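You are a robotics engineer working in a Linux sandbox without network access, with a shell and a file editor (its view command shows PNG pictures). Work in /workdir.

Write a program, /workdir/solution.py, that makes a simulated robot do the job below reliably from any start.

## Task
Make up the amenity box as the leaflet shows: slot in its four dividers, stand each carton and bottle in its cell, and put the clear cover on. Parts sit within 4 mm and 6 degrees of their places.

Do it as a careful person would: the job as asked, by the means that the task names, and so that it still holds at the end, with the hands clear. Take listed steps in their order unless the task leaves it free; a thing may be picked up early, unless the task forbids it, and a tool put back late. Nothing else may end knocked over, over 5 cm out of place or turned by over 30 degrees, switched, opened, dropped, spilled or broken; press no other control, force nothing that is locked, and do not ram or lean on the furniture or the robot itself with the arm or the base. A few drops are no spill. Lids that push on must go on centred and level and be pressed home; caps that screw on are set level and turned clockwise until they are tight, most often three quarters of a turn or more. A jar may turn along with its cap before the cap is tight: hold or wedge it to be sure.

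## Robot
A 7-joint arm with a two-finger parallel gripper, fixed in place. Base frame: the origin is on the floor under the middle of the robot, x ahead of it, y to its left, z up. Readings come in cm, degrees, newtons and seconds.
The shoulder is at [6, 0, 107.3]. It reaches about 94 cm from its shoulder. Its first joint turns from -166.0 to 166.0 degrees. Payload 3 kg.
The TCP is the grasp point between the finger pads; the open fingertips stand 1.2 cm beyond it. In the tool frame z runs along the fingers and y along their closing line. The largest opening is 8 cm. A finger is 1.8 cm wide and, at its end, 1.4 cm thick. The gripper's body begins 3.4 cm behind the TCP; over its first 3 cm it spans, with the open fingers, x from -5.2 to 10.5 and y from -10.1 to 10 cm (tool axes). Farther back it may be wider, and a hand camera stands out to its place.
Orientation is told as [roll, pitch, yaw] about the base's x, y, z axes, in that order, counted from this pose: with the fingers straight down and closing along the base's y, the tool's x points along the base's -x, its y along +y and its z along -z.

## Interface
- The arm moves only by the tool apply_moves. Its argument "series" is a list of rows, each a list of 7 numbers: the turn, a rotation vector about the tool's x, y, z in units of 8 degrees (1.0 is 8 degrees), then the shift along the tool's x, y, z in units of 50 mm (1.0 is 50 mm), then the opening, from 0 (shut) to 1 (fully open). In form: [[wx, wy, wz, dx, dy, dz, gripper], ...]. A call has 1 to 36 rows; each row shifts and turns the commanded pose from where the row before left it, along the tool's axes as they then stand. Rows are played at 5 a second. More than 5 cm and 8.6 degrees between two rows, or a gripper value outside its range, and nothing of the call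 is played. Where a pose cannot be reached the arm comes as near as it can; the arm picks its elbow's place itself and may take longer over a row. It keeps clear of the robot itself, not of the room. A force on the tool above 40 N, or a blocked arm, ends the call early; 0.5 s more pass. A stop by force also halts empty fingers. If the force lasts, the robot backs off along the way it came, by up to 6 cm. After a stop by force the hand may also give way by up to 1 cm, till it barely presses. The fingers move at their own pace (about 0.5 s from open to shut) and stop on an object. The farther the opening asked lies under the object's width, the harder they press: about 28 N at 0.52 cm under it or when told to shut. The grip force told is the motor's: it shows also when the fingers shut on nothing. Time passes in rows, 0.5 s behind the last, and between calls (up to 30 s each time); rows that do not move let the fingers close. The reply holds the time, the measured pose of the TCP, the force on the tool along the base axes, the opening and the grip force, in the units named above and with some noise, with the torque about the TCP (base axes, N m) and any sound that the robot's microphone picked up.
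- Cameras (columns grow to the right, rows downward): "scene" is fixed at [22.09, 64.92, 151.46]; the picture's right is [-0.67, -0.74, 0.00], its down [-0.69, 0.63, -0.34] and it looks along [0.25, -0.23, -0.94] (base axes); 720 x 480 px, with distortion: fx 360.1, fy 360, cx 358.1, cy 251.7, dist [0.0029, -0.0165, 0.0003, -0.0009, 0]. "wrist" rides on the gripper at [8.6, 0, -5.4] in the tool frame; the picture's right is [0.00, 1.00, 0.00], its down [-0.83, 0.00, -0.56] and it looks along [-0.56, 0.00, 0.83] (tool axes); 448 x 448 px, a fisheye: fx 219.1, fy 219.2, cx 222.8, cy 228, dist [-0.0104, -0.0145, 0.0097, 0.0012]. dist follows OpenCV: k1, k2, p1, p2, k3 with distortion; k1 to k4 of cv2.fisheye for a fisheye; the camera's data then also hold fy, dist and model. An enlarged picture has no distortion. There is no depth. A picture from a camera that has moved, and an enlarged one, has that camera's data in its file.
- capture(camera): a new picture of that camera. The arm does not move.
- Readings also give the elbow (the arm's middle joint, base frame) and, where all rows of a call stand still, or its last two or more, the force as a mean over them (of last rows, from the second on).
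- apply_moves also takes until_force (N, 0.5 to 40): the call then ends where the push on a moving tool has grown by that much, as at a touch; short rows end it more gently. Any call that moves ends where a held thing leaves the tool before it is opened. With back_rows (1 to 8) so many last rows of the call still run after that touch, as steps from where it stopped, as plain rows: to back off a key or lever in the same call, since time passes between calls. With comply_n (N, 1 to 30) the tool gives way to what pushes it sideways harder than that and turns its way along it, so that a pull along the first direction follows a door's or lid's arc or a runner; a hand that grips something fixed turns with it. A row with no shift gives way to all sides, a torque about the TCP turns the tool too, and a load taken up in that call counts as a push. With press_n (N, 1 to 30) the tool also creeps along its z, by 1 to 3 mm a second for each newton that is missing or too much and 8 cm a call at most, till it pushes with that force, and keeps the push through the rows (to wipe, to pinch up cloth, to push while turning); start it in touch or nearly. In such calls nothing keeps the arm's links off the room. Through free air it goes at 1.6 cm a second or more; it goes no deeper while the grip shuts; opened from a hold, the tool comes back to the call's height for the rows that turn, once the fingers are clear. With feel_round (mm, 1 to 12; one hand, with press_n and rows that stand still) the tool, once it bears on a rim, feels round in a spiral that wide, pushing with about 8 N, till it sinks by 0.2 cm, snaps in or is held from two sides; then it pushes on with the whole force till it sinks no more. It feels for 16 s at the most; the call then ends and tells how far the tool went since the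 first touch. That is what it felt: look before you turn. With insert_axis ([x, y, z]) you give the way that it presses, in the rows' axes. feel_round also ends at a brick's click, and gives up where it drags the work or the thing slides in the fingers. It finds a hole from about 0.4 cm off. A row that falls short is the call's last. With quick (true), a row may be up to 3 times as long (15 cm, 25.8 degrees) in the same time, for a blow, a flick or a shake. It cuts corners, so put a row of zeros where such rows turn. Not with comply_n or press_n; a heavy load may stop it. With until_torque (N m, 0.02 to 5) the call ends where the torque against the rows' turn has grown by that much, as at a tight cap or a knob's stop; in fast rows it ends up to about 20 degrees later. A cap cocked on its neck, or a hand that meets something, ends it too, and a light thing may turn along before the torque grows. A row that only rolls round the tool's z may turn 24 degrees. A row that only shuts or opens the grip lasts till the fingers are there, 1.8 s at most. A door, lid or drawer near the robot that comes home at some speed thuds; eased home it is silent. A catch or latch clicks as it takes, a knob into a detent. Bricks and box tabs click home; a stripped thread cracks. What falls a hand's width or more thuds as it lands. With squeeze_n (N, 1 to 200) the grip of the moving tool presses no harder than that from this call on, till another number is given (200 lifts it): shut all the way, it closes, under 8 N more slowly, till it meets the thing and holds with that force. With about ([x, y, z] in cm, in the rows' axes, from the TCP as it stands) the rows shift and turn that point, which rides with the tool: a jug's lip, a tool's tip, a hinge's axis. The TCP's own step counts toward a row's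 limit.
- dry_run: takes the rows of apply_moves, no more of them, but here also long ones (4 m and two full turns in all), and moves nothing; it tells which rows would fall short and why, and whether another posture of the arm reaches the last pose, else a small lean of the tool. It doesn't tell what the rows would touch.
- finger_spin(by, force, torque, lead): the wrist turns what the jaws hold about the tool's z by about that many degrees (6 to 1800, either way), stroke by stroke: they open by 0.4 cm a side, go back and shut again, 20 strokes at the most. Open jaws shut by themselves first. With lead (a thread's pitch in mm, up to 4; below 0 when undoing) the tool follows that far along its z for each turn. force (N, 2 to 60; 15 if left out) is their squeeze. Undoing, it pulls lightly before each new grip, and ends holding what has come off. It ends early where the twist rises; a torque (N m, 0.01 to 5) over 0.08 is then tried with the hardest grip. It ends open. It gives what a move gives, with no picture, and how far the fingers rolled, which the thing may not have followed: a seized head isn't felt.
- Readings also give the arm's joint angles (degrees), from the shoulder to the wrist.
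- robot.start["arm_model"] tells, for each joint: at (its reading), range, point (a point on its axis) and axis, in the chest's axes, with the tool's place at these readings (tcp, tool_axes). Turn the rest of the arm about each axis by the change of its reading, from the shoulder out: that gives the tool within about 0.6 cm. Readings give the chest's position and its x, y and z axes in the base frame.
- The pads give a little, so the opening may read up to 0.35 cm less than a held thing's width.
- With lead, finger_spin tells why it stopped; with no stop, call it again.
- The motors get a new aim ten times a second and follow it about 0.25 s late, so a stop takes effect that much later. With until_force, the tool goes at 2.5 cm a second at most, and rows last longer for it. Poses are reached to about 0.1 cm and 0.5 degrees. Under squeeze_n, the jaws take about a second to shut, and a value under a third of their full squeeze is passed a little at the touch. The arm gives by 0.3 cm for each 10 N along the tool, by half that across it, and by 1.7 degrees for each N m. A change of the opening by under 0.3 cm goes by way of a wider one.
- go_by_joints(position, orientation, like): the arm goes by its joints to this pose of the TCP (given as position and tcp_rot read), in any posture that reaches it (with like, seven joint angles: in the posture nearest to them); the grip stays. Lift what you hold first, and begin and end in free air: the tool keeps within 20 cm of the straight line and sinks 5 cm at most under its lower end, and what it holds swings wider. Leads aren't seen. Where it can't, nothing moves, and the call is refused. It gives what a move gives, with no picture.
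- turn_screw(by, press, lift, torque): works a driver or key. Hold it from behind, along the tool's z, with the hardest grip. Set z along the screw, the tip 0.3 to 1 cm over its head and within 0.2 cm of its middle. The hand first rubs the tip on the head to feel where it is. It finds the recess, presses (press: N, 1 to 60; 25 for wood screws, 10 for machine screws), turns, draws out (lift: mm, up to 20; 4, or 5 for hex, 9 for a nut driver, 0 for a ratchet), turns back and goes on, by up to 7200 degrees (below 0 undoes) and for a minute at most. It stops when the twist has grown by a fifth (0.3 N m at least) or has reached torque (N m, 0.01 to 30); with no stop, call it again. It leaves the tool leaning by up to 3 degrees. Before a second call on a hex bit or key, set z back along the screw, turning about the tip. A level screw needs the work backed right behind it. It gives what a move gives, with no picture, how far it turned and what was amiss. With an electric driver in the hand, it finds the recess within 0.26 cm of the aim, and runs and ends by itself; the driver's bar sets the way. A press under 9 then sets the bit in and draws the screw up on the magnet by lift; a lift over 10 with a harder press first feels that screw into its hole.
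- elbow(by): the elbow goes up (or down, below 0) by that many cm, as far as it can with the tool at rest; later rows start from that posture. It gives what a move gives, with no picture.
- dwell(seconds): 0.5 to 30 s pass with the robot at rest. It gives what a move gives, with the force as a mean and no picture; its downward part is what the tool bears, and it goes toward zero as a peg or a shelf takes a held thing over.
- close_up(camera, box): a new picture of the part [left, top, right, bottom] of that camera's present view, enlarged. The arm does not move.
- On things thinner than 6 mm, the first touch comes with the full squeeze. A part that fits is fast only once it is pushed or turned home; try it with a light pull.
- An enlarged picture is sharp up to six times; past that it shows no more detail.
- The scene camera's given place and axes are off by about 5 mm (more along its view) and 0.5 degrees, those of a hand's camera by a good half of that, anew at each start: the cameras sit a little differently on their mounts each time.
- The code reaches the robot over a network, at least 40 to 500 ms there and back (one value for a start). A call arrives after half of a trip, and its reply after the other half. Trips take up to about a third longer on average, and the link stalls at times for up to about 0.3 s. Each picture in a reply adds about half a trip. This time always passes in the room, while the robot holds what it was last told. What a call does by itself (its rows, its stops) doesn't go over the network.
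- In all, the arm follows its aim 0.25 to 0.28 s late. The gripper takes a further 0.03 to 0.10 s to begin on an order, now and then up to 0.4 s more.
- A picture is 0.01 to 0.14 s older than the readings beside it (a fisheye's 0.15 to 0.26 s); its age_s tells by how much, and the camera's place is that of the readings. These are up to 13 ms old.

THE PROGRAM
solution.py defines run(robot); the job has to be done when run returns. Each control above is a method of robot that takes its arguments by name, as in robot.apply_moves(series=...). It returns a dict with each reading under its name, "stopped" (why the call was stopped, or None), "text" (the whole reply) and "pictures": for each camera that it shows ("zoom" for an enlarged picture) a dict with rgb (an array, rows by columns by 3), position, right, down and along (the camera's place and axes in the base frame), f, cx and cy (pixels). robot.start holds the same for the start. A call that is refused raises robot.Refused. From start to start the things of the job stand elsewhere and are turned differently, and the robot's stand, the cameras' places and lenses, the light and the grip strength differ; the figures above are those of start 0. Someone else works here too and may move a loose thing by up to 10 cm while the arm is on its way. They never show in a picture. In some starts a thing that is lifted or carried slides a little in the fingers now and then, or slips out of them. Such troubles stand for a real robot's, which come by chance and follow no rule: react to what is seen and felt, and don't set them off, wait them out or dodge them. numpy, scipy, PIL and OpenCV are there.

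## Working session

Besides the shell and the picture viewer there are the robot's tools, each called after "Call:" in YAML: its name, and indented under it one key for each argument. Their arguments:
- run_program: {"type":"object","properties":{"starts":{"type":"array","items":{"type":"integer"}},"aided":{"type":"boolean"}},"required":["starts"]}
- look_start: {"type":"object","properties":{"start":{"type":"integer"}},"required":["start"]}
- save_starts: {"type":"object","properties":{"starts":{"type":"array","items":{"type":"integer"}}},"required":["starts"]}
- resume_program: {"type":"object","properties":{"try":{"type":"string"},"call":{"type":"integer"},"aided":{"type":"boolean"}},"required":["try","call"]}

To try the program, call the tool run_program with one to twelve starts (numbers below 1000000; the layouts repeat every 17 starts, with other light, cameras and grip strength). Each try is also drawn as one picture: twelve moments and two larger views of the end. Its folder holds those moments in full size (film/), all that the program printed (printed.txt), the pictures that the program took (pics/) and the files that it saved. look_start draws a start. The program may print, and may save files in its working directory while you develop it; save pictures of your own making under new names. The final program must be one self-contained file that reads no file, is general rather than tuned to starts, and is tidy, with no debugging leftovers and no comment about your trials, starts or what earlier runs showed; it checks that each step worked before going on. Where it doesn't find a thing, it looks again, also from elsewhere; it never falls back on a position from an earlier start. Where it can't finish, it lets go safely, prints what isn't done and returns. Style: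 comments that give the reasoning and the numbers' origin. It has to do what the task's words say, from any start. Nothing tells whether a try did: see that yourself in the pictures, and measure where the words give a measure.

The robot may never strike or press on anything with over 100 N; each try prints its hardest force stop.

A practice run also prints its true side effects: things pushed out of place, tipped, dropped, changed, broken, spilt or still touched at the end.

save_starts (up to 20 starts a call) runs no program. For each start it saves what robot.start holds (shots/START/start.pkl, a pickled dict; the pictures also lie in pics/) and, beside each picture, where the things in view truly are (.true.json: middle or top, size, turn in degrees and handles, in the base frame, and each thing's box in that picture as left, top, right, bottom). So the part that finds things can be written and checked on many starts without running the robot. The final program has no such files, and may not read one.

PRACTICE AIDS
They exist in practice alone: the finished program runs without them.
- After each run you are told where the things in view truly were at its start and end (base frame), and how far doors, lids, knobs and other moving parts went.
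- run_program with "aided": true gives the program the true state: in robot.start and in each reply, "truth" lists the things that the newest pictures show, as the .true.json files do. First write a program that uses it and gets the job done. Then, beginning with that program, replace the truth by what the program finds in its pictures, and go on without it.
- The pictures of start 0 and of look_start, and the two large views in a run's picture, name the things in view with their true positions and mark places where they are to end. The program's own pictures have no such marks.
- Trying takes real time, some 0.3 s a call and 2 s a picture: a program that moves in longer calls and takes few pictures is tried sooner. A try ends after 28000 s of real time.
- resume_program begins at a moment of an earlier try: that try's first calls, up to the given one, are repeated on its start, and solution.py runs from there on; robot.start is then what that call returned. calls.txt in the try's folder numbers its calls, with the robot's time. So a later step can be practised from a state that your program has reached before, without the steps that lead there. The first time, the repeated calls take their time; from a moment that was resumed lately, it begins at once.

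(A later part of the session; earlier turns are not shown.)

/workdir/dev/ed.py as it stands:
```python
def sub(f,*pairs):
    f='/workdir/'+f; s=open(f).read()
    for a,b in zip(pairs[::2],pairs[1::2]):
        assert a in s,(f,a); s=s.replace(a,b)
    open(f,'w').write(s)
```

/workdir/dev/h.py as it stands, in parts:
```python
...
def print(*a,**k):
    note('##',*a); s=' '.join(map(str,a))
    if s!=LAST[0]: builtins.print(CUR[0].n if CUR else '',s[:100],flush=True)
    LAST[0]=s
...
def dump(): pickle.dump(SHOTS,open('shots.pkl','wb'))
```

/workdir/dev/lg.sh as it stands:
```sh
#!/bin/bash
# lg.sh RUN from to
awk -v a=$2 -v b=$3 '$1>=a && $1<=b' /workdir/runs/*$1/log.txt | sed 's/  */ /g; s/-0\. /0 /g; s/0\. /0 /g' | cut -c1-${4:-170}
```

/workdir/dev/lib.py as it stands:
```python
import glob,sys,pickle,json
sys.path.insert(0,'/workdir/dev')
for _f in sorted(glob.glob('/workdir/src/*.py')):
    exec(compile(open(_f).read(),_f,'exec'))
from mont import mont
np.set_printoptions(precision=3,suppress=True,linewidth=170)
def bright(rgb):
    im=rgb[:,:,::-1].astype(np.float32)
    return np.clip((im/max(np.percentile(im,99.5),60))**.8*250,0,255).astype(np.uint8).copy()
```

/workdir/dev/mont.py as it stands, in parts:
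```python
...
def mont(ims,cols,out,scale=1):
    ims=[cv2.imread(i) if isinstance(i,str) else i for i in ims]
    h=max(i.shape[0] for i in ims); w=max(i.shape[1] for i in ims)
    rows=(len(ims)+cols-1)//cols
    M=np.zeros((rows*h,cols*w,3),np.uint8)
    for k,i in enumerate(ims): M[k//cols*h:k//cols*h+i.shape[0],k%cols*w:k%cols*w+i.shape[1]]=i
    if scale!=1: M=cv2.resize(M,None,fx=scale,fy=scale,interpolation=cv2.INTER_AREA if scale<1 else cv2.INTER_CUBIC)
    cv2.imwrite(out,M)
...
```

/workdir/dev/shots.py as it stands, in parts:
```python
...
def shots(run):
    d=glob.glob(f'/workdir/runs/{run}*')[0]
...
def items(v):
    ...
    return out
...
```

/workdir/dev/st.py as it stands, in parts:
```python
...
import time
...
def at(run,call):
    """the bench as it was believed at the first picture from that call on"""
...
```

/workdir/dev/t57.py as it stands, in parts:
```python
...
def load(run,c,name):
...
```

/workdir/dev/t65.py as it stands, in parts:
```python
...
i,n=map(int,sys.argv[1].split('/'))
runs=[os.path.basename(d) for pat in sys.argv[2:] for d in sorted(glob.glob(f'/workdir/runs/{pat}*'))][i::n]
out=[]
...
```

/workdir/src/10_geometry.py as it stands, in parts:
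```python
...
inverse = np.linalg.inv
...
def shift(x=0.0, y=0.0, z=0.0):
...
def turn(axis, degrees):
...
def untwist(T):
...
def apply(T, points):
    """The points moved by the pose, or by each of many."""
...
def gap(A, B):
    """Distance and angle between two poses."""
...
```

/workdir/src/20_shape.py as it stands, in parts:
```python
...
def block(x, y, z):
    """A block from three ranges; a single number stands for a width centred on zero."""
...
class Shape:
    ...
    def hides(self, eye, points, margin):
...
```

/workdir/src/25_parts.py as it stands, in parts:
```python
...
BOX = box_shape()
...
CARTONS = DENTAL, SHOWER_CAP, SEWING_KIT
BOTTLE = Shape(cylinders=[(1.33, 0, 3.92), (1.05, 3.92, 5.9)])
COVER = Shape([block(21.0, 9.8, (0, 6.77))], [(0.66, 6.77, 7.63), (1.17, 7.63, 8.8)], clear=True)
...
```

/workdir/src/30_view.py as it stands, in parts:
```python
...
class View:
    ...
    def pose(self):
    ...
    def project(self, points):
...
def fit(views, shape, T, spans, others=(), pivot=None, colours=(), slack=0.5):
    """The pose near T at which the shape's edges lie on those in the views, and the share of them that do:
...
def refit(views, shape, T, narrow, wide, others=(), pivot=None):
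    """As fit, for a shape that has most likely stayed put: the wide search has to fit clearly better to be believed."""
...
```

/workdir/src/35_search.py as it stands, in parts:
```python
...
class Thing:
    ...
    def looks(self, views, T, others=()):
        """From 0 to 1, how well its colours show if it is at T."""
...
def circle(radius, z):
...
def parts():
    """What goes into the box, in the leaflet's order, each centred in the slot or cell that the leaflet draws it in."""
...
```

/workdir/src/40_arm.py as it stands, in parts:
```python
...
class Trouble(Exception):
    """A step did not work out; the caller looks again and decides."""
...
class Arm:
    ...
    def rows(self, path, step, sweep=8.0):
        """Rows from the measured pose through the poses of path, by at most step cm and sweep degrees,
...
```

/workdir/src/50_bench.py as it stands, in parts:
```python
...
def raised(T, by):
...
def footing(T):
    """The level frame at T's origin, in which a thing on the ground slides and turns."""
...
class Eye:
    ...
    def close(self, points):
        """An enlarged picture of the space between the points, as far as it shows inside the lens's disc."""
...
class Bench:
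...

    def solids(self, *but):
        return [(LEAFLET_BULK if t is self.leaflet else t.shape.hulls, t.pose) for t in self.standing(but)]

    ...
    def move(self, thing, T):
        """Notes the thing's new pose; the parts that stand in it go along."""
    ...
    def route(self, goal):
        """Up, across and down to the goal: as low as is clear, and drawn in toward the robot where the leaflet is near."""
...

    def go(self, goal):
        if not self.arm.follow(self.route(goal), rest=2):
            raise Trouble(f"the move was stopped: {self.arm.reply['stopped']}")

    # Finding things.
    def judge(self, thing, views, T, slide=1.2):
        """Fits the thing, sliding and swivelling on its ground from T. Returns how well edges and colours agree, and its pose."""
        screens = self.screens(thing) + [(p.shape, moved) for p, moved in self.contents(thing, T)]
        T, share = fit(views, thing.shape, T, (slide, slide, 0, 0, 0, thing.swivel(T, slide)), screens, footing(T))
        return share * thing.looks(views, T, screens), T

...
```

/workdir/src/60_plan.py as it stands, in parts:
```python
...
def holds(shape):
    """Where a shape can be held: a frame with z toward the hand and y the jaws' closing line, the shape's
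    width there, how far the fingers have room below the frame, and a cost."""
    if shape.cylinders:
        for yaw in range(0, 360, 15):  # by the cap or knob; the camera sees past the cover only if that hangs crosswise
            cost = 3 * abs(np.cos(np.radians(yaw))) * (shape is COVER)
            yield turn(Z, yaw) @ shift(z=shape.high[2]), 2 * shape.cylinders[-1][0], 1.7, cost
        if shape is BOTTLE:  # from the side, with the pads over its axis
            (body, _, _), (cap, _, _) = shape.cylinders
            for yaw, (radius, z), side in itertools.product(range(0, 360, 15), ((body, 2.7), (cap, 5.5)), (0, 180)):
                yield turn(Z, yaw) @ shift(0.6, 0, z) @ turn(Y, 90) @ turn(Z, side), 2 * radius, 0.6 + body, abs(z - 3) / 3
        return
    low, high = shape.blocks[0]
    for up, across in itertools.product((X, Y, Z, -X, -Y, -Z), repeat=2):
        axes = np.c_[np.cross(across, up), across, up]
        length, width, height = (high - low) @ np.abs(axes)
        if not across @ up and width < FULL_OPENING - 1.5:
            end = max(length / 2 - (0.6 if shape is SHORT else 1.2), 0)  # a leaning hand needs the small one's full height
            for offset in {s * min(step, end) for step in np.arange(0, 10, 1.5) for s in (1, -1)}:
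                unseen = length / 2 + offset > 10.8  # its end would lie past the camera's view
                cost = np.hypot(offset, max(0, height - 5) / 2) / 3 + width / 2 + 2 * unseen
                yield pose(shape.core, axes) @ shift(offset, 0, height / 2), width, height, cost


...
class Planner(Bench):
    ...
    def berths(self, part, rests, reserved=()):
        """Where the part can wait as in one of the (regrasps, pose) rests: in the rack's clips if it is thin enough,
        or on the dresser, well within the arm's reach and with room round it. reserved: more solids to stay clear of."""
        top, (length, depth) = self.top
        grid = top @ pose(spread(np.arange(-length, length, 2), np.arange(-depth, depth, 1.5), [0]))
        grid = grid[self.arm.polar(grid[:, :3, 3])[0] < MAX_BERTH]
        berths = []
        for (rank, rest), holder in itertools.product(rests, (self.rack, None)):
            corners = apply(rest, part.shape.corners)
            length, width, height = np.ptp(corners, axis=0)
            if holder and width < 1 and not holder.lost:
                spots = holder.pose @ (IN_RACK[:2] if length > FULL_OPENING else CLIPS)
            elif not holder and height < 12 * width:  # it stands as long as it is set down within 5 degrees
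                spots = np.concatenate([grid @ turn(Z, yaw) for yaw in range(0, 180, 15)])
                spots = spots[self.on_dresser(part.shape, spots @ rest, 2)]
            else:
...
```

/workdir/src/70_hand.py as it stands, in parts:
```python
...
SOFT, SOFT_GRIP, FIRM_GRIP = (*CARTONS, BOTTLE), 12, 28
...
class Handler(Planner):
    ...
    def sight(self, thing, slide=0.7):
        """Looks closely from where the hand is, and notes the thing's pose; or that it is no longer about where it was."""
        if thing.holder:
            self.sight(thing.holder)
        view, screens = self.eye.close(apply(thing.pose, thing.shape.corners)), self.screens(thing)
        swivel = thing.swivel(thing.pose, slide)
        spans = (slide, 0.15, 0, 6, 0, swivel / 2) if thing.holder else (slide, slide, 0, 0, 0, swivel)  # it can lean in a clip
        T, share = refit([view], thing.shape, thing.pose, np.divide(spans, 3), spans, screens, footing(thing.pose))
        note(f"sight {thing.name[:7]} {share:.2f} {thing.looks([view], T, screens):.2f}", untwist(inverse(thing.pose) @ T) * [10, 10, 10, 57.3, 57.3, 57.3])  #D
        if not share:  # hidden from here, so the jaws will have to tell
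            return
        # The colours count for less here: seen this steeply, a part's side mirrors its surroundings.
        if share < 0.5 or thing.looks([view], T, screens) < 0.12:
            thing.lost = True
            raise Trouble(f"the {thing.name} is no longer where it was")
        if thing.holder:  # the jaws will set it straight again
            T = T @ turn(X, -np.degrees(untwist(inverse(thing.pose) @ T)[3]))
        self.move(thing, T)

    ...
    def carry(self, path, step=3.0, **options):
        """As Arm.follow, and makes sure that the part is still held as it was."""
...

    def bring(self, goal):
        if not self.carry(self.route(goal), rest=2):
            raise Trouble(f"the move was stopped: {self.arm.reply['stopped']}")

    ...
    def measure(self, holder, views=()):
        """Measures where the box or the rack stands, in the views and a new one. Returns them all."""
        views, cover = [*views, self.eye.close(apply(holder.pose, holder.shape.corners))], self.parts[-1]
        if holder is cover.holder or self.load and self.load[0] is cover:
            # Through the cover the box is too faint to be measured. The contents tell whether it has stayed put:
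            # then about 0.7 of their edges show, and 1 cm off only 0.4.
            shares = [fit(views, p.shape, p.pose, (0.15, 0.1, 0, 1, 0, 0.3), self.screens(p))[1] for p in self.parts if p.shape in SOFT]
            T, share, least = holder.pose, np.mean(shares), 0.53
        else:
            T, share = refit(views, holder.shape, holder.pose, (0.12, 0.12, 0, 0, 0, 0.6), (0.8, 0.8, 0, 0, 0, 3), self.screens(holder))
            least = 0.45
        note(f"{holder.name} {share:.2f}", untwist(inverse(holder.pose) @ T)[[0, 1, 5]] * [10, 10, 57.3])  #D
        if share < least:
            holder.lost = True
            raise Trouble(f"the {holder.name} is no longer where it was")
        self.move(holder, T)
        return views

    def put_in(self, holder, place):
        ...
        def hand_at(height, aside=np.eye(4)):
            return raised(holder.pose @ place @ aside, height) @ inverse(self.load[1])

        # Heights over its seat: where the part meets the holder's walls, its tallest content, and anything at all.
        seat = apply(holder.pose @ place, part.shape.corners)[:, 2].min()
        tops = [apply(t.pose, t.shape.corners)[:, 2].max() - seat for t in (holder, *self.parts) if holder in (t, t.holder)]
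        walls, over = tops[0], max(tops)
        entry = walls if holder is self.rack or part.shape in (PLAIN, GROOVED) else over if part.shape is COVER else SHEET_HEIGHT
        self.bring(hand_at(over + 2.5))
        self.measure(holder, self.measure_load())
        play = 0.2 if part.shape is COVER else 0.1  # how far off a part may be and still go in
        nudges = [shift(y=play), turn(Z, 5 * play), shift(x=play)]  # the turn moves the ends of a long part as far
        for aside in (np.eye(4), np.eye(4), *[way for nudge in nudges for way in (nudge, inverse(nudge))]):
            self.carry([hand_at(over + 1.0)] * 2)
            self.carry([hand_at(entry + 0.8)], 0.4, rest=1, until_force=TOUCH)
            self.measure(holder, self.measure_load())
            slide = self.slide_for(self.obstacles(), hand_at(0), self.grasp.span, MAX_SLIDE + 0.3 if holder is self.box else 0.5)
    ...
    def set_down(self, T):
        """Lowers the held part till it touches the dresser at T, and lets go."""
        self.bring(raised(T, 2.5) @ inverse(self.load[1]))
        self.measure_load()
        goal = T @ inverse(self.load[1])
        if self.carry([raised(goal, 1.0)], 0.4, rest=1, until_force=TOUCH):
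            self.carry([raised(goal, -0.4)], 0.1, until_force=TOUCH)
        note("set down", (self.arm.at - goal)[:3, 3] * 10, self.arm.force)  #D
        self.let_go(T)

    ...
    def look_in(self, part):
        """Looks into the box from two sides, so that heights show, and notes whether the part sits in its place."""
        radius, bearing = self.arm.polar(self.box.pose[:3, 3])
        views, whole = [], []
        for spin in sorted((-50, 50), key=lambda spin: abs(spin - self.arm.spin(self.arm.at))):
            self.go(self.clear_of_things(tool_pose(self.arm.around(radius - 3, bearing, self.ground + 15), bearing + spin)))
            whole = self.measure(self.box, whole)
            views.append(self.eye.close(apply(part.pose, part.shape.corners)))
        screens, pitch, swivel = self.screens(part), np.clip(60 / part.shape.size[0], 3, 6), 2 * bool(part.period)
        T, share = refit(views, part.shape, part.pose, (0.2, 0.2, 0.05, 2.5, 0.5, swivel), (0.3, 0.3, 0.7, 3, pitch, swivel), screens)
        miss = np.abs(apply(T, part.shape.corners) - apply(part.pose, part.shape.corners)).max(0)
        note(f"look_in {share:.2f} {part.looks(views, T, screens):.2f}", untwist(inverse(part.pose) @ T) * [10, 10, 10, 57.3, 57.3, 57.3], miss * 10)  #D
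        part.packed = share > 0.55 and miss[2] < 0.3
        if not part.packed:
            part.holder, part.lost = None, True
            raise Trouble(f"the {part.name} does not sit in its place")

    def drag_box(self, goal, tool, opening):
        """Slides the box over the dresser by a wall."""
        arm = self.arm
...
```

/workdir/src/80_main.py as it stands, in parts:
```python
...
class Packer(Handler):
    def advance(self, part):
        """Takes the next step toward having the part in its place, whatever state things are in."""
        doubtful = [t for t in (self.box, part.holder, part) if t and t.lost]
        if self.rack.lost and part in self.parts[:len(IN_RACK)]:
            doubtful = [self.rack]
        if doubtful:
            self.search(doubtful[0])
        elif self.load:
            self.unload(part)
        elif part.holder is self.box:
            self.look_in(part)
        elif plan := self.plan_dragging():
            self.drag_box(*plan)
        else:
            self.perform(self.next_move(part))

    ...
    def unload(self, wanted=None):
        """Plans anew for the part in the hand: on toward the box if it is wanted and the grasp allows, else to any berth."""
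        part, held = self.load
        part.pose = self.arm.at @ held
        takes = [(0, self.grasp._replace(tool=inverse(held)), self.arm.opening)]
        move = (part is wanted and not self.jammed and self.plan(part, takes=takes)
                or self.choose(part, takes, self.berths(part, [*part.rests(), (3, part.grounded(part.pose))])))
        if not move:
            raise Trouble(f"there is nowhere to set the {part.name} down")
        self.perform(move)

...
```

View /workdir/dev/a.png

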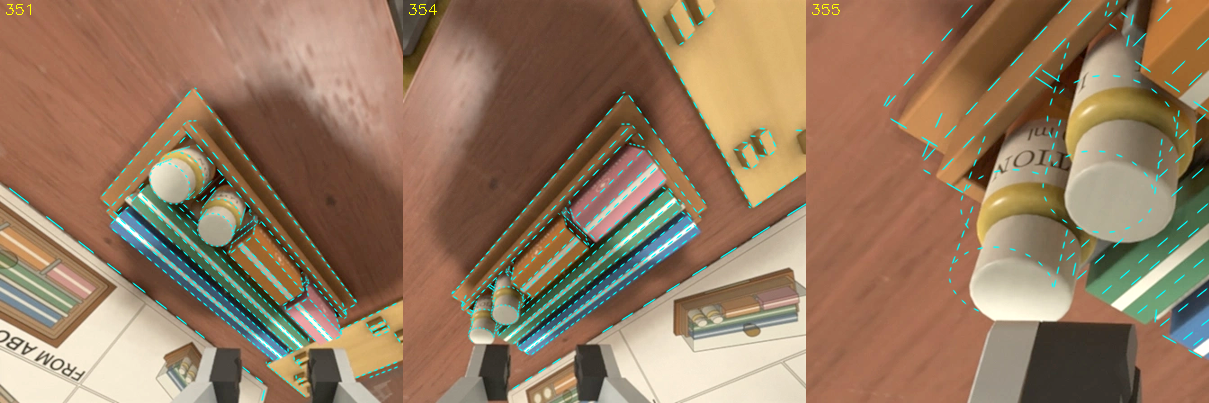

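```bash
cd /workdir/dev && cat >> ../src/20_shape.py <<'E'


class Group:
    """Shapes that are fitted as one, given as (shape, pose) pairs; the first one's outline stands for them all."""

    def __init__(self, members):
        self.members, self.corners = members, members[0][0].corners

    def edges(self, eye):
        pieces = []
        for shape, T in self.members:
            point, tangent, half = shape.edges(apply(inverse(T), eye))
            point, shown = apply(T, point), np.ones(len(point), bool)
            for other, back in [(other, inverse(P)) for other, P in self.members if P is not T]:
                shown &= ~other.hides(apply(back, eye), apply(back, point), 0.15)
            pieces.append((point[shown], tangent[shown] @ T[:3, :3].T, half[shown]))
        return map(np.concatenate, zip(*pieces))
E
cat > t66.py <<'E'
from st import *
import os,builtins,re
P=builtins.print
def note(*a): pass
i,n=map(int,sys.argv[1].split('/'))
runs=[os.path.basename(d) for pat in sys.argv[2:] for d in sorted(glob.glob(f'/workdir/runs/{pat}*'))][i::n]
res={}
for run in runs:
    S=shots(run); L=open(f'/workdir/runs/{run}/log.txt').read().split('\n')
    ev=[]; cur=None
    names=[p.name for p in parts()]
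    for l in L:
        if ' MOVE ' in l: cur=names.index(l.split('MOVE')[1].split('[')[0].strip())
        if m:=re.match(r'\s*(\d+) (box|look_in) [\d.]+ ',l): ev.append((int(m[1]),m[2],cur))
    ev=[e for e in ev if e[2] and e[2]>=4]
    if not ev: continue
    pose_={'a':None,'b':None}; rel={}; rows=[]
    for j,(k,what,cur) in enumerate(ev):
        b=at(run,k)
        if b.box.lost: break
        if pose_['a'] is None: ref=b.box.pose; pose_={'a':ref,'b':ref}
        if gap(ref,b.box.pose)[0]>1: break
        if what=='look_in':
            part=b.parts[cur]; b.move(b.box,pose_['b']); views=[S[k-3],S[k]]
            for q,T in rel.items(): b.parts[q].pose=b.box.pose@T
            screens, pitch, swivel = b.screens(part), np.clip(60 / part.shape.size[0], 3, 6), 2 * bool(part.period)
            T,share=refit(views, part.shape, part.pose, (0.2, 0.2, 0.05, 2.5, 0.5, swivel), (0.3, 0.3, 0.7, 3, pitch, swivel), screens)
            if part.shape in CARTONS: rel[cur]=inverse(b.box.pose)@T
            continue
        if b.load: views=[S[q] for q in (k-2,k-1,k) if q in S and (q>=k-1 or k-1 in S)]
        else: views=[S[k]]+([S[k-3]] if ev[j-1][:2]==(k-3,'box') else [])
        row=[k,cur]
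        for mode in 'ab':
            b.move(b.box,pose_[mode]); cs=[]
            if mode=='b':
                for q,T in rel.items(): b.parts[q].pose=b.box.pose@T
                cs=[b.parts[q] for q in rel]
            elif cur==10: row+=[0,0,0,0]; continue
            G=Group([(BOX,np.eye(4))]+[(p.shape,inverse(b.box.pose)@p.pose) for p in cs])
            T,share=refit(views,G,b.box.pose,(0.12,0.12,0,0,0,0.6),(0.8,0.8,0,0,0,3),b.screens(b.box,*cs))
            pose_[mode]=T; row+=[share,*untwist(inverse(ref)@T)[[0,1,5]]*[10,10,57.3]]
        rows.append(row)
    res[run]=np.array(rows)
pickle.dump(res,open(f'/tmp/r{i}.pkl','wb'))
E
cat > t66b.py <<'E'
import pickle,numpy as np
np.set_printoptions(precision=1,suppress=True,linewidth=200)
R={**pickle.load(open('/tmp/r0.pkl','rb')),**pickle.load(open('/tmp/r1.pkl','rb'))}
for run,a in sorted(R.items()):
    s=a[a[:,1]<10]; c=a[a[:,1]==10]
    print(run[9:],'A max',np.abs(s[:,3:6]).max(0),'end',s[-1,3:6],'jit %.2f'%np.diff(s[:,3:5],axis=0).std(),'| B max',np.abs(s[:,7:]).max(0),'end',s[-1,7:],'jit %.2f'%np.diff(s[:,7:9],axis=0).std(),'min %.2f'%s[:,6].min(),'| cover',len(c) and '%.2f'%c[:,6].min(),len(c) and np.abs(c[:,7:]-s[-1,7:]).max(0))
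E
export OMP_NUM_THREADS=1; time (python3 t66.py 0/2 035 032 > /tmp/o0 &  python3 t66.py 1/2 035 032 > /tmp/o1; wait); cat /tmp/o0 /tmp/o1; python3 t66b.py
```

```text
106 A max [0.5 0.7 0.2] end [-0.1 -0.2  0.1] jit 0.32 | B max [0.9 0.5 0.1] end [0.  0.  0.1] jit 0.31 min 0.68 | cover 0.66 [0.5 0.4 0.1]
109 A max [0.4 1.6 1. ] end [ 0.3 -1.4 -1. ] jit 0.36 | B max [0.4 0.6 0.3] end [0.  0.1 0.1] jit 0.19 min 0.61 | cover 0.66 [0.2 0.2 0.1]
111 A max [0.6 1.2 0.3] end [-0.1 -0.4 -0.1] jit 0.33 | B max [0.6 1.1 0.3] end [-0.1 -0.   0.1] jit 0.34 min 0.64 | cover 0.71 [1.  0.6 0.1]
112 A max [0.5 4.8 0.4] end [-0.  -0.1  0.2] jit 0.93 | B max [0.5 1.4 0.2] end [ 0.1  1.  -0.1] jit 0.24 min 0.62 | cover 0.65 [0.3 0.2 0.1]
113 A max [0.6 0.6 0.2] end [-0.1 -0.   0.1] jit 0.22 | B max [0.5 0.6 0.1] end [-0.   0.   0.1] jit 0.22 min 0.74 | cover 0.69 [0.3 0.2 0.1]
115 A max [0.4 0.8 0.2] end [-0.2  0.8 -0.1] jit 0.32 | B max [0.2 0.5 0.1] end [-0.1 -0.2  0. ] jit 0.20 min 0.70 | cover 0.72 [0.1 0.3 0.1]
116 A max [0.7 1.4 0.3] end [-0.   0.7  0.1] jit 0.57 | B max [0.9 1.8 0.1] end [-0.1  0.  -0. ] jit 0.54 min 0.70 | cover 0.70 [0.2 0.6 0.1]
117 A max [0.5 0.9 0.4] end [0.2 0.2 0.4] jit 0.22 | B max [0.6 0.9 0.2] end [ 0.3 -0.7  0.1] jit 0.19 min 0.70 | cover 0.69 [0.2 0.3 0. ]
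153 A max [0.6 1.  0.6] end [ 0.2 -1.   0.1] jit 0.40 | B max [0.3 0.9 0.2] end [ 0.3 -0.5  0. ] jit 0.23 min 0.60 | cover 0.70 [0.1 0.1 0.1]
154 A max [2.1 1.  0.4] end [-0.   0.8 -0.3] jit 0.48 | B max [0.5 0.4 0.3] end [-0.1 -0.2  0.1] jit 0.21 min 0.65 | cover 0.65 [0.2 0.2 0.1]
155 A max [0.5 0.9 0.4] end [ 0.   0.4 -0.1] jit 0.27 | B max [0.5 0.6 0.2] end [ 0.   0.1 -0.1] jit 0.19 min 0.64 | cover 0.64 [0.3 0.2 0.1]
156 A max [0.7 1.1 0.4] end [-0.1 -1.1 -0.3] jit 0.37 | B max [0.5 0.8 0.1] end [-0.1 -0.5 -0.1] jit 0.17 min 0.63 | cover 0.63 [0.2 0.3 0. ]
157 A max [0.9 0.9 0.3] end [-0.   0.9 -0.3] jit 0.30 | B max [0.8 0.5 0.2] end [ 0.1 -0.2  0. ] jit 0.24 min 0.67 | cover 0.67 [0.8 0.5 0.1]
159 A max [0.6 0.4 0.1] end [-0.  -0.2 -0.1] jit 0.29 | B max [0.7 0.6 0.1] end [-0.   0.1 -0. ] jit 0.23 min 0.72 | cover 0.70 [0.3 0.3 0.2]
161 A max [0.5 0.8 0.2] end [-0.3  0.1  0.2] jit 0.31 | B max [0.5 0.9 0.2] end [-0.2  0.2  0. ] jit 0.28 min 0.61 | cover 0.62 [0.1 0.6 0.3]
162 A max [0.7 0.7 0.3] end [-0.2 -0.1 -0.1] jit 0.29 | B max [0.5 0.3 0.1] end [-0.1  0.1  0. ] jit 0.19 min 0.68 | cover 0.71 [0.2 0.8 0.1]
165 A max [1.1 0.6 0.3] end [0.  0.1 0. ] jit 0.42 | B max [0.9 0.5 0.1] end [-0.1 -0.  -0. ] jit 0.27 min 0.73 | cover 0.67 [0.2 0.2 0.2]
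167 A max [0.7 0.7 0.4] end [-0.1  0.3 -0.3] jit 0.40 | B max [0.4 1.  0.2] end [-0.1 -0.2 -0.1] jit 0.26 min 0.72 | cover 0.66 [0.2 1.  0.1]
169 A max [1.1 1.7 0.7] end [-0.2 -0.8  0.6] jit 0.57 | B max [0.6 0.6 0.3] end [-0.4  0.2  0.1] jit 0.27 min 0.67 | cover 0.68 [0.4 0.8 0. ]
real	1m48.825s
user	3m20.630s
sys	0m5.866s
```

```bash
cd /workdir/dev && ./lg.sh 035_start156 268 296; ./lg.sh 035_start157 296 324; python3 - <<'E'
from ed import sub
sub('src/50_bench.py','''    def solids(self, *but):''','''    def outfit(self, thing, T):
        """What to fit for the thing if it is at T, what may hide that, and what may hide the thing itself.
        A full box shows too few edges of its own, so the cartons that were seen in it are fitted with it."""
        contents = self.contents(thing, T)
        marks = [p for p, _ in contents if p.packed and p.shape in CARTONS]
        group = Group([(thing.shape, np.eye(4))] + [(p.shape, inverse(T) @ P) for p, P in contents if p in marks])
        screens = self.screens(thing, *dict(contents)) + [(p.shape, P) for p, P in contents if p not in marks]
        return group, screens, screens + [(p.shape, P) for p, P in contents if p in marks]

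    def solids(self, *but):''',
'''        screens = self.screens(thing) + [(p.shape, moved) for p, moved in self.contents(thing, T)]
        T, share = fit(views, thing.shape, T, (slide, slide, 0, 0, 0, thing.swivel(T, slide)), screens, footing(T))
        return share * thing.looks(views, T, screens), T''',
'''        group, others, screens = self.outfit(thing, T)
        T, share = fit(views, group, T, (slide, slide, 0, 0, 0, thing.swivel(T, slide)), others, footing(T))
        return share * thing.looks(views, T, screens), T''')
sub('src/70_hand.py','''        view, screens = self.eye.close(apply(thing.pose, thing.shape.corners)), self.screens(thing)
        swivel = thing.swivel(thing.pose, slide)''','''        view, swivel = self.eye.close(apply(thing.pose, thing.shape.corners)), thing.swivel(thing.pose, slide)
        group, others, screens = self.outfit(thing, thing.pose)''',
'refit([view], thing.shape, thing.pose, np.divide(spans, 3), spans, screens, footing(thing.pose))','refit([view], group, thing.pose, np.divide(spans, 3), spans, others, footing(thing.pose))',
'''    def bring(self, goal):
        if not self.carry(self.route(goal), rest=2):''','''    def go(self, goal):
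        if not self.load:
            super().go(goal)
        elif not self.carry(self.route(goal), rest=2):''',
'self.bring(hand_at(over + 2.5))','self.go(hand_at(over + 2.5))','self.bring(raised(T, 2.5)','self.go(raised(T, 2.5)',
'''        views, cover = [*views, self.eye.close(apply(holder.pose, holder.shape.corners))], self.parts[-1]
        if holder is cover.holder or self.load and self.load[0] is cover:
            # Through the cover the box is too faint to be measured. The contents tell whether it has stayed put:
            # then about 0.7 of their edges show, and 1 cm off only 0.4.
            shares = [fit(views, p.shape, p.pose, (0.15, 0.1, 0, 1, 0, 0.3), self.screens(p))[1] for p in self.parts if p.shape in SOFT]
            T, share, least = holder.pose, np.mean(shares), 0.53
        else:
            T, share = refit(views, holder.shape, holder.pose, (0.12, 0.12, 0, 0, 0, 0.6), (0.8, 0.8, 0, 0, 0, 3), self.screens(holder))
            least = 0.45
''','''        views = [*views, self.eye.close(apply(holder.pose, holder.shape.corners))]
        group, others, _ = self.outfit(holder, holder.pose)
        T, share = refit(views, group, holder.pose, (0.12, 0.12, 0, 0, 0, 0.6), (0.8, 0.8, 0, 0, 0, 3), others)
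''','if share < least:','if share < 0.5:',
'''            raise Trouble(f"the {part.name} does not sit in its place")
''','''            raise Trouble(f"the {part.name} does not sit in its place")
        if part.shape in CARTONS:
            part.pose = T
''')
sub('src/80_main.py','''        if doubtful:
            self.search''','''        if doubtful and not (self.load and self.load[0].shape is COVER):  # it would veil the colours, so it is set down first
            self.search''','part is wanted and not self.jammed and','part is wanted and not (self.jammed or self.box.lost) and')
sub('src/60_plan.py','''        berths = []
        for (rank, rest), holder''','''        berths, reserved = [], [*reserved] + [(BOX.hulls[:1] + block(20, 20, (0, 6)), self.box.pose)] * self.box.lost  # moved by up to 10 cm
        for (rank, rest), holder''')
E
cat > t67.py <<'E'
from st import *
import os,builtins,re
P=builtins.print
def note(*a): pass
i,n=map(int,sys.argv[1].split('/'))
runs=[os.path.basename(d) for pat in sys.argv[2:] for d in sorted(glob.glob(f'/workdir/runs/{pat}*'))][i::n]
r=np.random.default_rng(i); out=[]
for run in runs:
    S=shots(run); L=open(f'/workdir/runs/{run}/log.txt').read().split('\n')
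    ev=[]; cur=None; names=[p.name for p in parts()]
    for l in L:
        if ' MOVE ' in l: cur=names.index(l.split('MOVE')[1].split('[')[0].strip()); first=True
        if (m:=re.match(r'\s*(\d+) box [\d.]+ ',l)) and first: ev.append((int(m[1]),cur)); first=False
    for k,cur in ev:
        b=at(run,k)
        if b.box.lost or not b.load: continue
        views=[S[q] for q in (k-2,k-1,k) if q in S and (q>=k-1 or k-1 in S)]; T0=b.box.pose; row=[cur]
        for j in range(4):
            D=turn(Z,r.uniform(0,360))[:3,0]*r.uniform(1.5,8)
            b.move(b.box,T0@(shift(*D)@turn(Z,r.uniform(-10,10)*(j>1)) if j else np.eye(4)))
            G,o,_=b.outfit(b.box,b.box.pose)
            row.append(refit(views,G,b.box.pose,(0.12,0.12,0,0,0,0.6),(0.8,0.8,0,0,0,3),o)[1])
        out.append(row)
pickle.dump(out,open(f'/tmp/r{i}.pkl','wb'))
E
export OMP_NUM_THREADS=1; (python3 t67.py 0/2 035  > /tmp/o0 &  python3 t67.py 1/2 035 > /tmp/o1; wait); cat /tmp/o0 /tmp/o1; python3 - <<'E'
import pickle,numpy as np
A=np.array(pickle.load(open('/tmp/r0.pkl','rb'))+pickle.load(open('/tmp/r1.pkl','rb')))
for c in range(11):
    a=A[A[:,0]==c]; print(c,'true',np.sort(a[:,1])[:3].round(2),'false',np.median(a[:,2:]).round(2),np.sort(a[:,2:].ravel())[-5:].round(2))
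E
grep -h -E "^ *[0-9]+ rack " ../runs/03[0-4]*/log.txt | awk '{print $3}' | sort -n | head -12 | tr '\n' ' '
```

```text
 268 box 0.61 [-0.2 -0.2 0 ]
 271 box 0.66 [-0.3 0.2 0 ]
 272 look_in 0.83 0.49 [ 0.8 0.1 0.3 -0.3 0 0.1] [0.9 0.2 0.4]
 272 == sewing kit True 447.8
 272 MOVE left bottle [0 0 5.6] w2.1/3.9 [ 0 -0.] [0 0.] box [0 0 1.]
 274 sight left bo 0.77 0.49 [ 0.5 1.3 0 0 0 0 ]
 276 reach [1.1 0.7 2.6] [ 0.1 -0.5 0.1]
 278 closed 2.48 of 2.10
 280 ## Setback: the jaws did not shut on the left bottle
 290 locate left bo 0.58
 290 sup [114.]
 290 -> [61.7 31. 3. ] [ 0 0 10.]
 290 MOVE left bottle [0 0 5.6] w2.1/3.9 [ 0 -0.] [0 0.] box [0 0 1.]
 292 sight left bo 0.78 0.52 [ 0.6 0.2 0 0 0 0 ]
 294 reach [0.8 1.4 1.5] [ 0.1 -0.4 -0.4]
 296 closed 2.03 of 2.10
 296 box 0.65 [0 0.2 -0.2]
 299 box 0.65 [ 0.3 -0.5 0.2]
 300 look_in 0.82 0.45 [ 0.4 -1.4 0.1 0 -0.1 0 ] [1. 1. 0.1]
 300 == left bottle True 472.5
 300 MOVE right bottle [0 0 5.8] w2.1/3.9 [ 0 -30.] [ 0 -30.] box [0 0 1.]
 302 sight right b 0.77 0.45 [ 0.8 0.9 0 0 0 0 ]
 306 closed 2.47 of 2.10
 308 ## Setback: the jaws did not shut on the right bottle
 318 locate right b 0.60
 318 sup [114.]
 318 -> [85. 38.9 2.9] [ 0 0 10.]
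 318 MOVE right bottle [0 0 5.8] w2.1/3.9 [ 0 -30.] [ 0 -30.] box [0 0 1.]
 320 sight right b 0.76 0.45 [ 0.7 0.5 0 0 0 0 ]
 324 closed 2.49 of 2.10
0 true [0.73 0.74 0.74] false 0.31 [0.46 0.46 0.47 0.51 0.54]
1 true [0.69 0.7  0.71] false 0.34 [0.43 0.45 0.46 0.48 0.48]
2 true [0.65 0.7  0.7 ] false 0.39 [0.5  0.5  0.51 0.52 0.52]
3 true [0.69 0.7  0.7 ] false 0.38 [0.47 0.48 0.49 0.5  0.5 ]
4 true [0.7  0.7  0.72] false 0.36 [0.5  0.53 0.55 0.56 0.57]
5 true [0.65 0.66 0.66] false 0.35 [0.45 0.45 0.48 0.56 0.57]
6 true [0.63 0.63 0.63] false 0.35 [0.46 0.5  0.51 0.55 0.56]
7 true [0.62 0.64 0.66] false 0.34 [0.45 0.49 0.54 0.55 0.6 ]
8 true [0.58 0.59 0.62] false 0.35 [0.48 0.48 0.5  0.52 0.53]
9 true [0.58 0.62 0.64] false 0.36 [0.43 0.44 0.45 0.46 0.67]
10 true [0.59 0.63 0.65] false 0.37 [0.44 0.45 0.47 0.48 0.49]
0.32 0.50 0.53 0.55 0.55 0.55 0.62 0.63 0.63 0.63 0.63 0.64 
```

```bash
cd /workdir/dev && ./lg.sh 035_start157 324 372 | grep -v " box " ; grep -h "of 2.10" ../runs/03[0-5]*/log.txt | awk '{print $3}' | sort -n | uniq -c | awk '{printf "%s:%s ",$2,$1}'; cat > t68.py <<'E'
from st import *
S=shots('035_start157'); ims=[]
for k in (302,310,312,314,316,320):
    if k not in S: continue
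    v=S[k]; T=at('035_start157',320).parts[9].pose
    px=v.project(apply(T,BOTTLE.corners)); lo=px.min(0)-6; hi=px.max(0)+6; s=400/(hi-lo).max()
    im=cv2.warpAffine(bright(v.rgb),np.array([[s,0,-lo[0]*s],[0,s,-lo[1]*s]]),(400,400),flags=cv2.INTER_CUBIC)
    for r,z,c in ((1.33,3.92,(255,255,0)),(1.05,5.9,(255,255,0)),(1.33,0,(255,255,0)),(1.05,4.6,(0,0,255))):
        for p in v.project(apply(T,np.array([turn(Z,a)[:3,0]*r+z*Z for a in range(0,360,10)]))): cv2.circle(im,tuple(np.rint((p-lo)*s).astype(int)),1,c,-1)
    ims.append(im)
mont(ims,3,'/workdir/dev/a.png')
E
python3 t68.py
```

```text
 324 closed 2.49 of 2.10
 326 ## Setback: the jaws did not shut on the right bottle
 336 locate right b 0.61
 336 sup [122.]
 336 -> [84.9 38.9 2.9] [ 0 0 10.]
 338 sight right b 0.77 0.45 [ 0.4 0.2 0 0 0 0 ]
 342 closed 2.02 of 2.10
 346 load 0.78 0.80 [-0.2 0.3 -0.1 0.1 -0.8 0 ]
 350 load 0.84 0.86 [ 0.2 0.1 -0.2 0.1 0 0 ]
 354 load 0.86 0.88 [ 0.3 0 -0.3 -0.1 0.5 0 ]
 354 slide 0.00 high -0.05 -0.01 [-0.1 -0.3 -0.1]
 355 end [ 0.3 -1.5 0.7] [-0.1 -0.1 0.2]
 363 look_in 0.79 0.45 [ 0.4 -1. 0.4 -0.2 0 0 ] [0.6 0.9 0.4]
 363 == right bottle True 600.1
 366 sight cover 0.50 0.86 [-0.5 -2. 0 0 0 0.4]
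 370 closed 2.3 of 2.34
2.0:1 2.01:1 2.02:9 2.03:11 2.04:16 2.05:5 2.06:5 2.07:1 2.47:1 2.48:1 2.49:2 
```

View /workdir/dev/a.png

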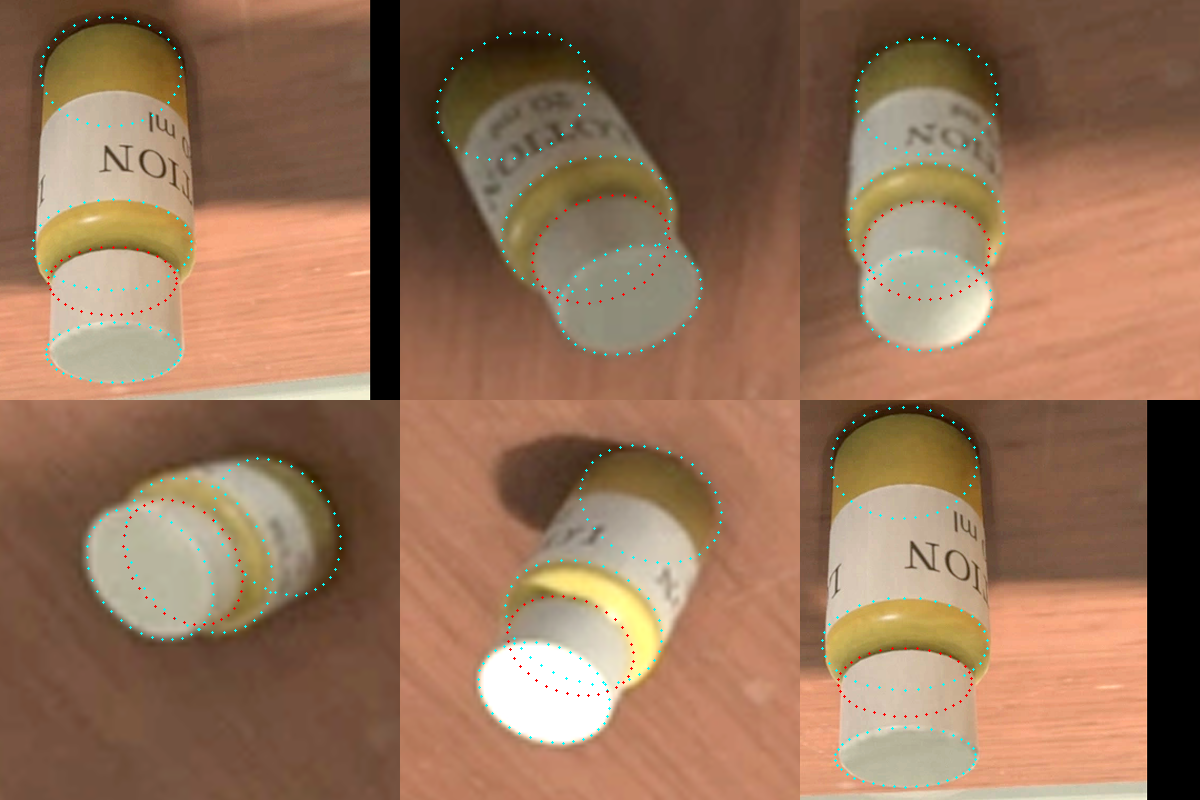

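```bash
cd /workdir/dev && python3 - <<'E'
from ed import sub
sub('src/60_plan.py','''        for yaw in range(0, 360, 15):  # by the cap or knob; the camera sees past the cover only if that hangs crosswise
            cost = 3 * abs(np.cos(np.radians(yaw))) * (shape is COVER)
            yield turn(Z, yaw) @ shift(z=shape.high[2]), 2 * shape.cylinders[-1][0], 1.7, cost''',
'''        room = 1.4 if shape is BOTTLE else 1.7  # the bottle's rounded shoulder begins 1.5 cm under its top
        for yaw in range(0, 360, 15):  # by the cap or knob; the camera sees past the cover only if that hangs crosswise
            cost = 3 * abs(np.cos(np.radians(yaw))) * (shape is COVER)
            yield turn(Z, yaw) @ shift(z=shape.high[2]), 2 * shape.cylinders[-1][0], room, cost''')
E
cd .. && python3 - <<'E'
import glob,re,numpy as np,collections
D=collections.defaultdict(list)
for f in sorted(glob.glob('runs/03[025]*/log.txt')):
    L=open(f).read().split('\n'); cur=''
    for l in L:
        if ' MOVE ' in l: cur=l.split('MOVE')[1].split('[')[0].strip()[:7]
        if m:=re.match(r'\s*(\d+) sight (.*?) ([\d.]+) ([\d.]+) ',l): D['sight',m[2]].append((float(m[3]),float(m[4]),f[14:-8]+':'+m[1]))
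        if m:=re.match(r'\s*(\d+) look_in ([\d.]+) ([\d.]+) .*\[(.*)\]',l): D['look_in',cur].append((float(m[2]),-float(m[4].split()[2]),f[14:-8]+':'+m[1]))
        if m:=re.match(r'\s*(\d+) load ([\d.]+) ([\d.]+) ',l): D['load',cur].append((float(m[2]),float(m[2])-float(m[3]),f[14:-8]+':'+m[1]))
for k in sorted(D):
    v=D[k]; print(*k,'|',*['%.2f(%s)'%(a,c) for a,b,c in sorted(v)[:4]],'|',*['%.2f(%s)'%(b,c) for a,b,c in sorted(v,key=lambda r:r[1])[:3]])
E
```

```text
load blue de | 0.40(69:178) 0.83(154:184) 0.93(162:170) 0.94(159:161) | -0.06(154:184) -0.05(69:178) -0.01(69:210)
load cover | 0.43(165:357) 0.49(116:168) 0.54(157:392) 0.56(157:387) | -0.25(165:357) -0.19(116:168) -0.12(106:368)
load green d | 0.79(157:199) 0.81(115:199) 0.92(159:215) 0.93(159:191) | -0.14(115:199) -0.09(157:199) -0.01(111:200)
load grooved | 0.74(157:73) 0.76(115:83) 0.83(159:73) 0.84(116:82) | -0.14(115:83) -0.14(157:73) -0.07(116:82)
load left bo | 0.58(153:311) 0.76(116:426) 0.81(153:315) 0.82(159:313) | -0.26(153:311) -0.12(116:426) -0.09(153:315)
load left sh | 0.07(74:110) 0.69(116:227) 0.86(116:145) 0.88(69:102) | -0.87(74:110) -0.22(116:227) -0.08(116:145)
load plain l | 0.88(157:41) 0.91(157:46) 0.91(157:51) 0.94(162:51) | -0.01(69:41) -0.01(80:44) -0.01(84:46)
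load right b | 0.78(157:346) 0.79(156:328) 0.80(109:322) 0.81(106:339) | -0.07(109:322) -0.05(80:333) -0.04(112:354)
load right s | 0.07(74:137) 0.07(157:139) 0.07(111:150) 0.07(162:150) | -0.87(74:137) -0.85(156:139) -0.84(157:139)
load sewing  | 0.58(165:276) 0.72(169:345) 0.87(113:246) 0.87(154:270) | -0.25(165:276) -0.13(169:345) -0.02(113:246)
load shower  | 0.85(169:257) 0.86(159:255) 0.86(154:242) 0.88(117:222) | -0.02(159:255) -0.02(167:230) -0.02(84:220)
look_in blue de | 0.77(116:324) 0.79(84:183) 0.80(69:252) 0.80(113:179) | -2.00(111:189) -1.60(162:189) -1.40(80:175)
look_in cover | 0.60(167:361) 0.61(109:361) 0.62(116:528) 0.64(74:357) | -0.90(116:528) -0.90(155:370) -0.80(112:392)
look_in green d | 0.74(116:353) 0.75(74:225) 0.76(167:216) 0.77(109:215) | -2.40(109:215) -2.00(112:218) -1.80(111:218)
look_in grooved | 0.75(156:91) 0.76(69:91) 0.78(155:102) 0.80(153:112) | -1.00(111:102) -1.00(156:91) -0.70(153:112)
look_in left bo | 0.74(84:310) 0.76(167:297) 0.76(116:443) 0.76(169:389) | -0.70(154:322) -0.70(156:317) -0.70(165:320)
look_in left sh | 0.72(155:130) 0.73(154:122) 0.74(112:121) 0.74(157:120) | -0.70(162:130) -0.60(165:128) -0.40(84:127)
look_in plain l | 0.77(156:60) 0.78(116:60) 0.78(69:59) 0.79(167:70) | -1.00(111:70) -0.90(162:70) -0.80(109:60)
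look_in right b | 0.72(154:349) 0.72(111:326) 0.75(165:347) 0.75(109:331) | -0.80(165:347) -0.60(162:326) -0.50(159:349)
look_in right s | 0.65(117:148) 0.69(106:165) 0.69(153:168) 0.70(109:156) | -1.00(165:157) -0.50(154:150) -0.40(111:159)
look_in sewing  | 0.76(162:272) 0.76(169:362) 0.81(109:277) 0.81(155:287) | -1.40(162:272) -0.90(109:277) -0.90(154:295)
look_in shower  | 0.76(109:250) 0.78(162:245) 0.78(111:245) 0.78(117:235) | -1.20(162:245) -1.00(111:245) -0.90(80:252)
sight blue de | 0.48(69:192) 0.78(154:174) 0.78(112:151) 0.81(69:170) | 0.85(80:148) 0.89(69:192) 0.90(69:170)
sight box | 0.73(153:39) 0.75(155:31) 0.75(155:39) 0.76(153:31) | 0.60(155:31) 0.66(155:39) 0.80(115:31)
sight cover | 0.23(116:472) 0.41(113:319) 0.50(157:366) 0.54(106:351) | 0.20(116:472) 0.21(113:319) 0.55(112:365)
sight green d | 0.79(162:191) 0.80(74:176) 0.80(69:254) 0.81(112:191) | 0.67(80:200) 0.74(165:189) 0.79(80:177)
sight grooved | 0.78(162:74) 0.80(157:64) 0.80(84:72) 0.80(167:73) | 0.49(80:65) 0.57(161:75) 0.59(155:74)
sight left bo | 0.72(153:283) 0.73(80:291) 0.73(69:334) 0.75(115:275) | 0.29(153:303) 0.36(113:264) 0.37(169:364)
sight left sh | 0.67(116:241) 0.77(116:218) 0.84(109:95) 0.85(116:183) | 0.36(116:183) 0.49(80:95) 0.64(161:106)
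sight plain l | 0.80(155:42) 0.82(169:32) 0.82(69:32) 0.83(74:32) | 0.92(80:35) 0.92(165:32) 0.93(113:32)
sight rack | 0.55(84:129) 0.57(109:122) 0.59(162:132) 0.63(154:124) | 0.51(155:41) 0.64(117:63) 0.68(113:63)
sight right b | 0.63(84:348) 0.70(84:331) 0.72(84:370) 0.73(80:317) | 0.28(84:348) 0.28(169:411) 0.31(84:331)
sight right s | 0.82(157:123) 0.85(153:143) 0.85(84:130) 0.85(109:123) | 0.52(80:122) 0.63(165:131) 0.65(161:134)
sight sewing  | 0.83(169:317) 0.83(169:337) 0.83(156:248) 0.84(80:264) | 0.11(80:254) 0.12(80:264) 0.34(113:237)
sight shower  | 0.83(69:282) 0.84(154:234) 0.84(112:220) 0.84(162:220) | 0.53(154:234) 0.53(169:249) 0.80(80:228)
```

```bash
cd /workdir/dev && ./lg.sh 035_start157 129 141; ./lg.sh 032_start111 140 152; grep -h look_in ../runs/03[25]*/log.txt | awk '{n=$NF; sub(/\]/,"",n); if (n+0>1.5) print}' | sed 's/  */ /g'; ./lg.sh 035_start165 355 370; ./lg.sh 035_start157 370 402; python3 shots.py 035_start157 4 0.7 131 135 139 366 374 375 387 392
```

```text
 131 load 0.92 0.92 [-0.1 0.3 -0.1 0 0.2 0 ]
 132 box 0.74 [ 0 0.4 0 ]
 135 load 0.93 0.93 [ 0.1 0 -0.1 0 0.1 0 ]
 136 box 0.75 [ 0.1 0 -0.1]
 139 load 0.07 0.91 [ 0 0 0 0 0 -0.] [ 2. 0 -1.6 0 -0.4 0 ]
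 139 slide 0.00 high 0.00 0.03 [ 0.4 -0.5 -1.1]
 140 end [-0.7 0.4 2. ] [-0.3 1.2 1.4]
 142 load 0.91 0.93 [-0.5 0.5 -0.1 0 -0.2 0.2]
 143 box 0.75 [0.3 0.2 0 ]
 146 load 0.93 0.93 [ 0 0 -0.1 -0.1 0 -0.1]
 147 box 0.67 [0 0.1 0 ]
 150 load 0.07 0.07 [0 0 0 0 0 0.]
 150 slide 0.30 high -0.03 -0.03 [1.4 2.6 0.7]
 151 end [-0.4 0.1 2.5] [-0.3 0.4 0.1]
 215 look_in 0.77 0.91 [ 0.2 -2.4 1.2 -5. -0.2 0.1] [1.6 2.1 2.4]
 218 look_in 0.83 0.88 [-0.1 -1.2 0.9 -3.4 -0.2 0.2] [1.2 1.2 1.8]
 232 look_in 0.84 0.88 [ 0.2 -2.9 1.1 -4.1 -0.1 -0.2] [1.5 2.8 1.8]
 233 look_in 0.82 0.84 [ 1.1 -3.3 0.8 -4.9 -0. 0. ] [1.4 3.3 1.6]
 189 look_in 0.82 0.96 [-0.1 -0.9 1.1 -2.7 -0.1 0.3] [1.1 1. 1.6]
 357 load 0.43 0.68 [-0.7 -0.6 0.7 0.8 2.3 0 ] [-0.1 -0.2 7.4 0.1 0.3 -0.6]
 358 box 0.69 [0 0 0.]
 361 load 0.76 0.77 [0 -0.3 0 -0.1 0 0 ]
 362 box 0.69 [0 0 0.]
 366 load 0.79 0.80 [ 0.1 -0.1 -0.2 0 -0.1 0 ]
 366 slide 0.00 high -0.19 0.02 [-0.3 0.5 -2.9]
 367 end [-1.1 -0.2 0.3] [ 0.8 -0.2 -2.4]
 368 pressed [-1.2 -0.3 0.3] [ 0.4 -0.2 -1.7]
 370 closed 2.3 of 2.34
 374 load 0.60 0.64 [0 0.2 -0.1 0.8 -0.8 0.8] [-0.9 0.1 4. 1. -1.5 -0.2]
 375 box 0.76 [ 0 0 -0.]
 378 load 0.62 0.63 [ 0.1 0.2 -0.1 0.2 0 0.2]
 379 box 0.64 [ 0 0 -0.]
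 382 stop [-0.9 0.8 -1.1] [-0.08, 0.02, -0.01]
 383 stop [ 0 -0.4 -1.9] [-0.07, 0.01, -0.01]
 384 load 0.60 0.67 [-0.2 0.2 0.2 0.2 -0.5 0.2] [ 1. -0.2 2.3 0.9 -1.9 -1.3]
 384 slide 0.00 high 0.92 1.13 [ 0 -0.4 -1.9]
 387 load 0.56 0.63 [ 0.4 -0.1 -0.2 -0.1 -0.2 -0.1] [ 0.4 -0.1 2.9 0.6 -1. -1. ]
 388 box 0.64 [ 0 0 -0.]
 392 load 0.54 0.64 [-0.2 -0.2 0.7 0.2 -1.7 0.2] [ 0.2 0.2 4.9 0.6 -2.8 -0.5]
 392 slide 0.00 high -0.58 0.17 [-0.7 1. -3.1]
 393 end [0.6 0.2 2.7] [-1.7 -0.3 -2.2]
 394 pressed [0.6 0.2 2.7] [-0.5 -0.4 0.5]
 398 box 0.78 [ 0 0 -0.]
 401 box 0.77 [ 0 0 -0.]
 402 look_in 0.69 0.86 [-1.6 -0.5 0 0.1 0 0.4] [2.3 1.4 0.1]
 402 == cover True 675.5
```

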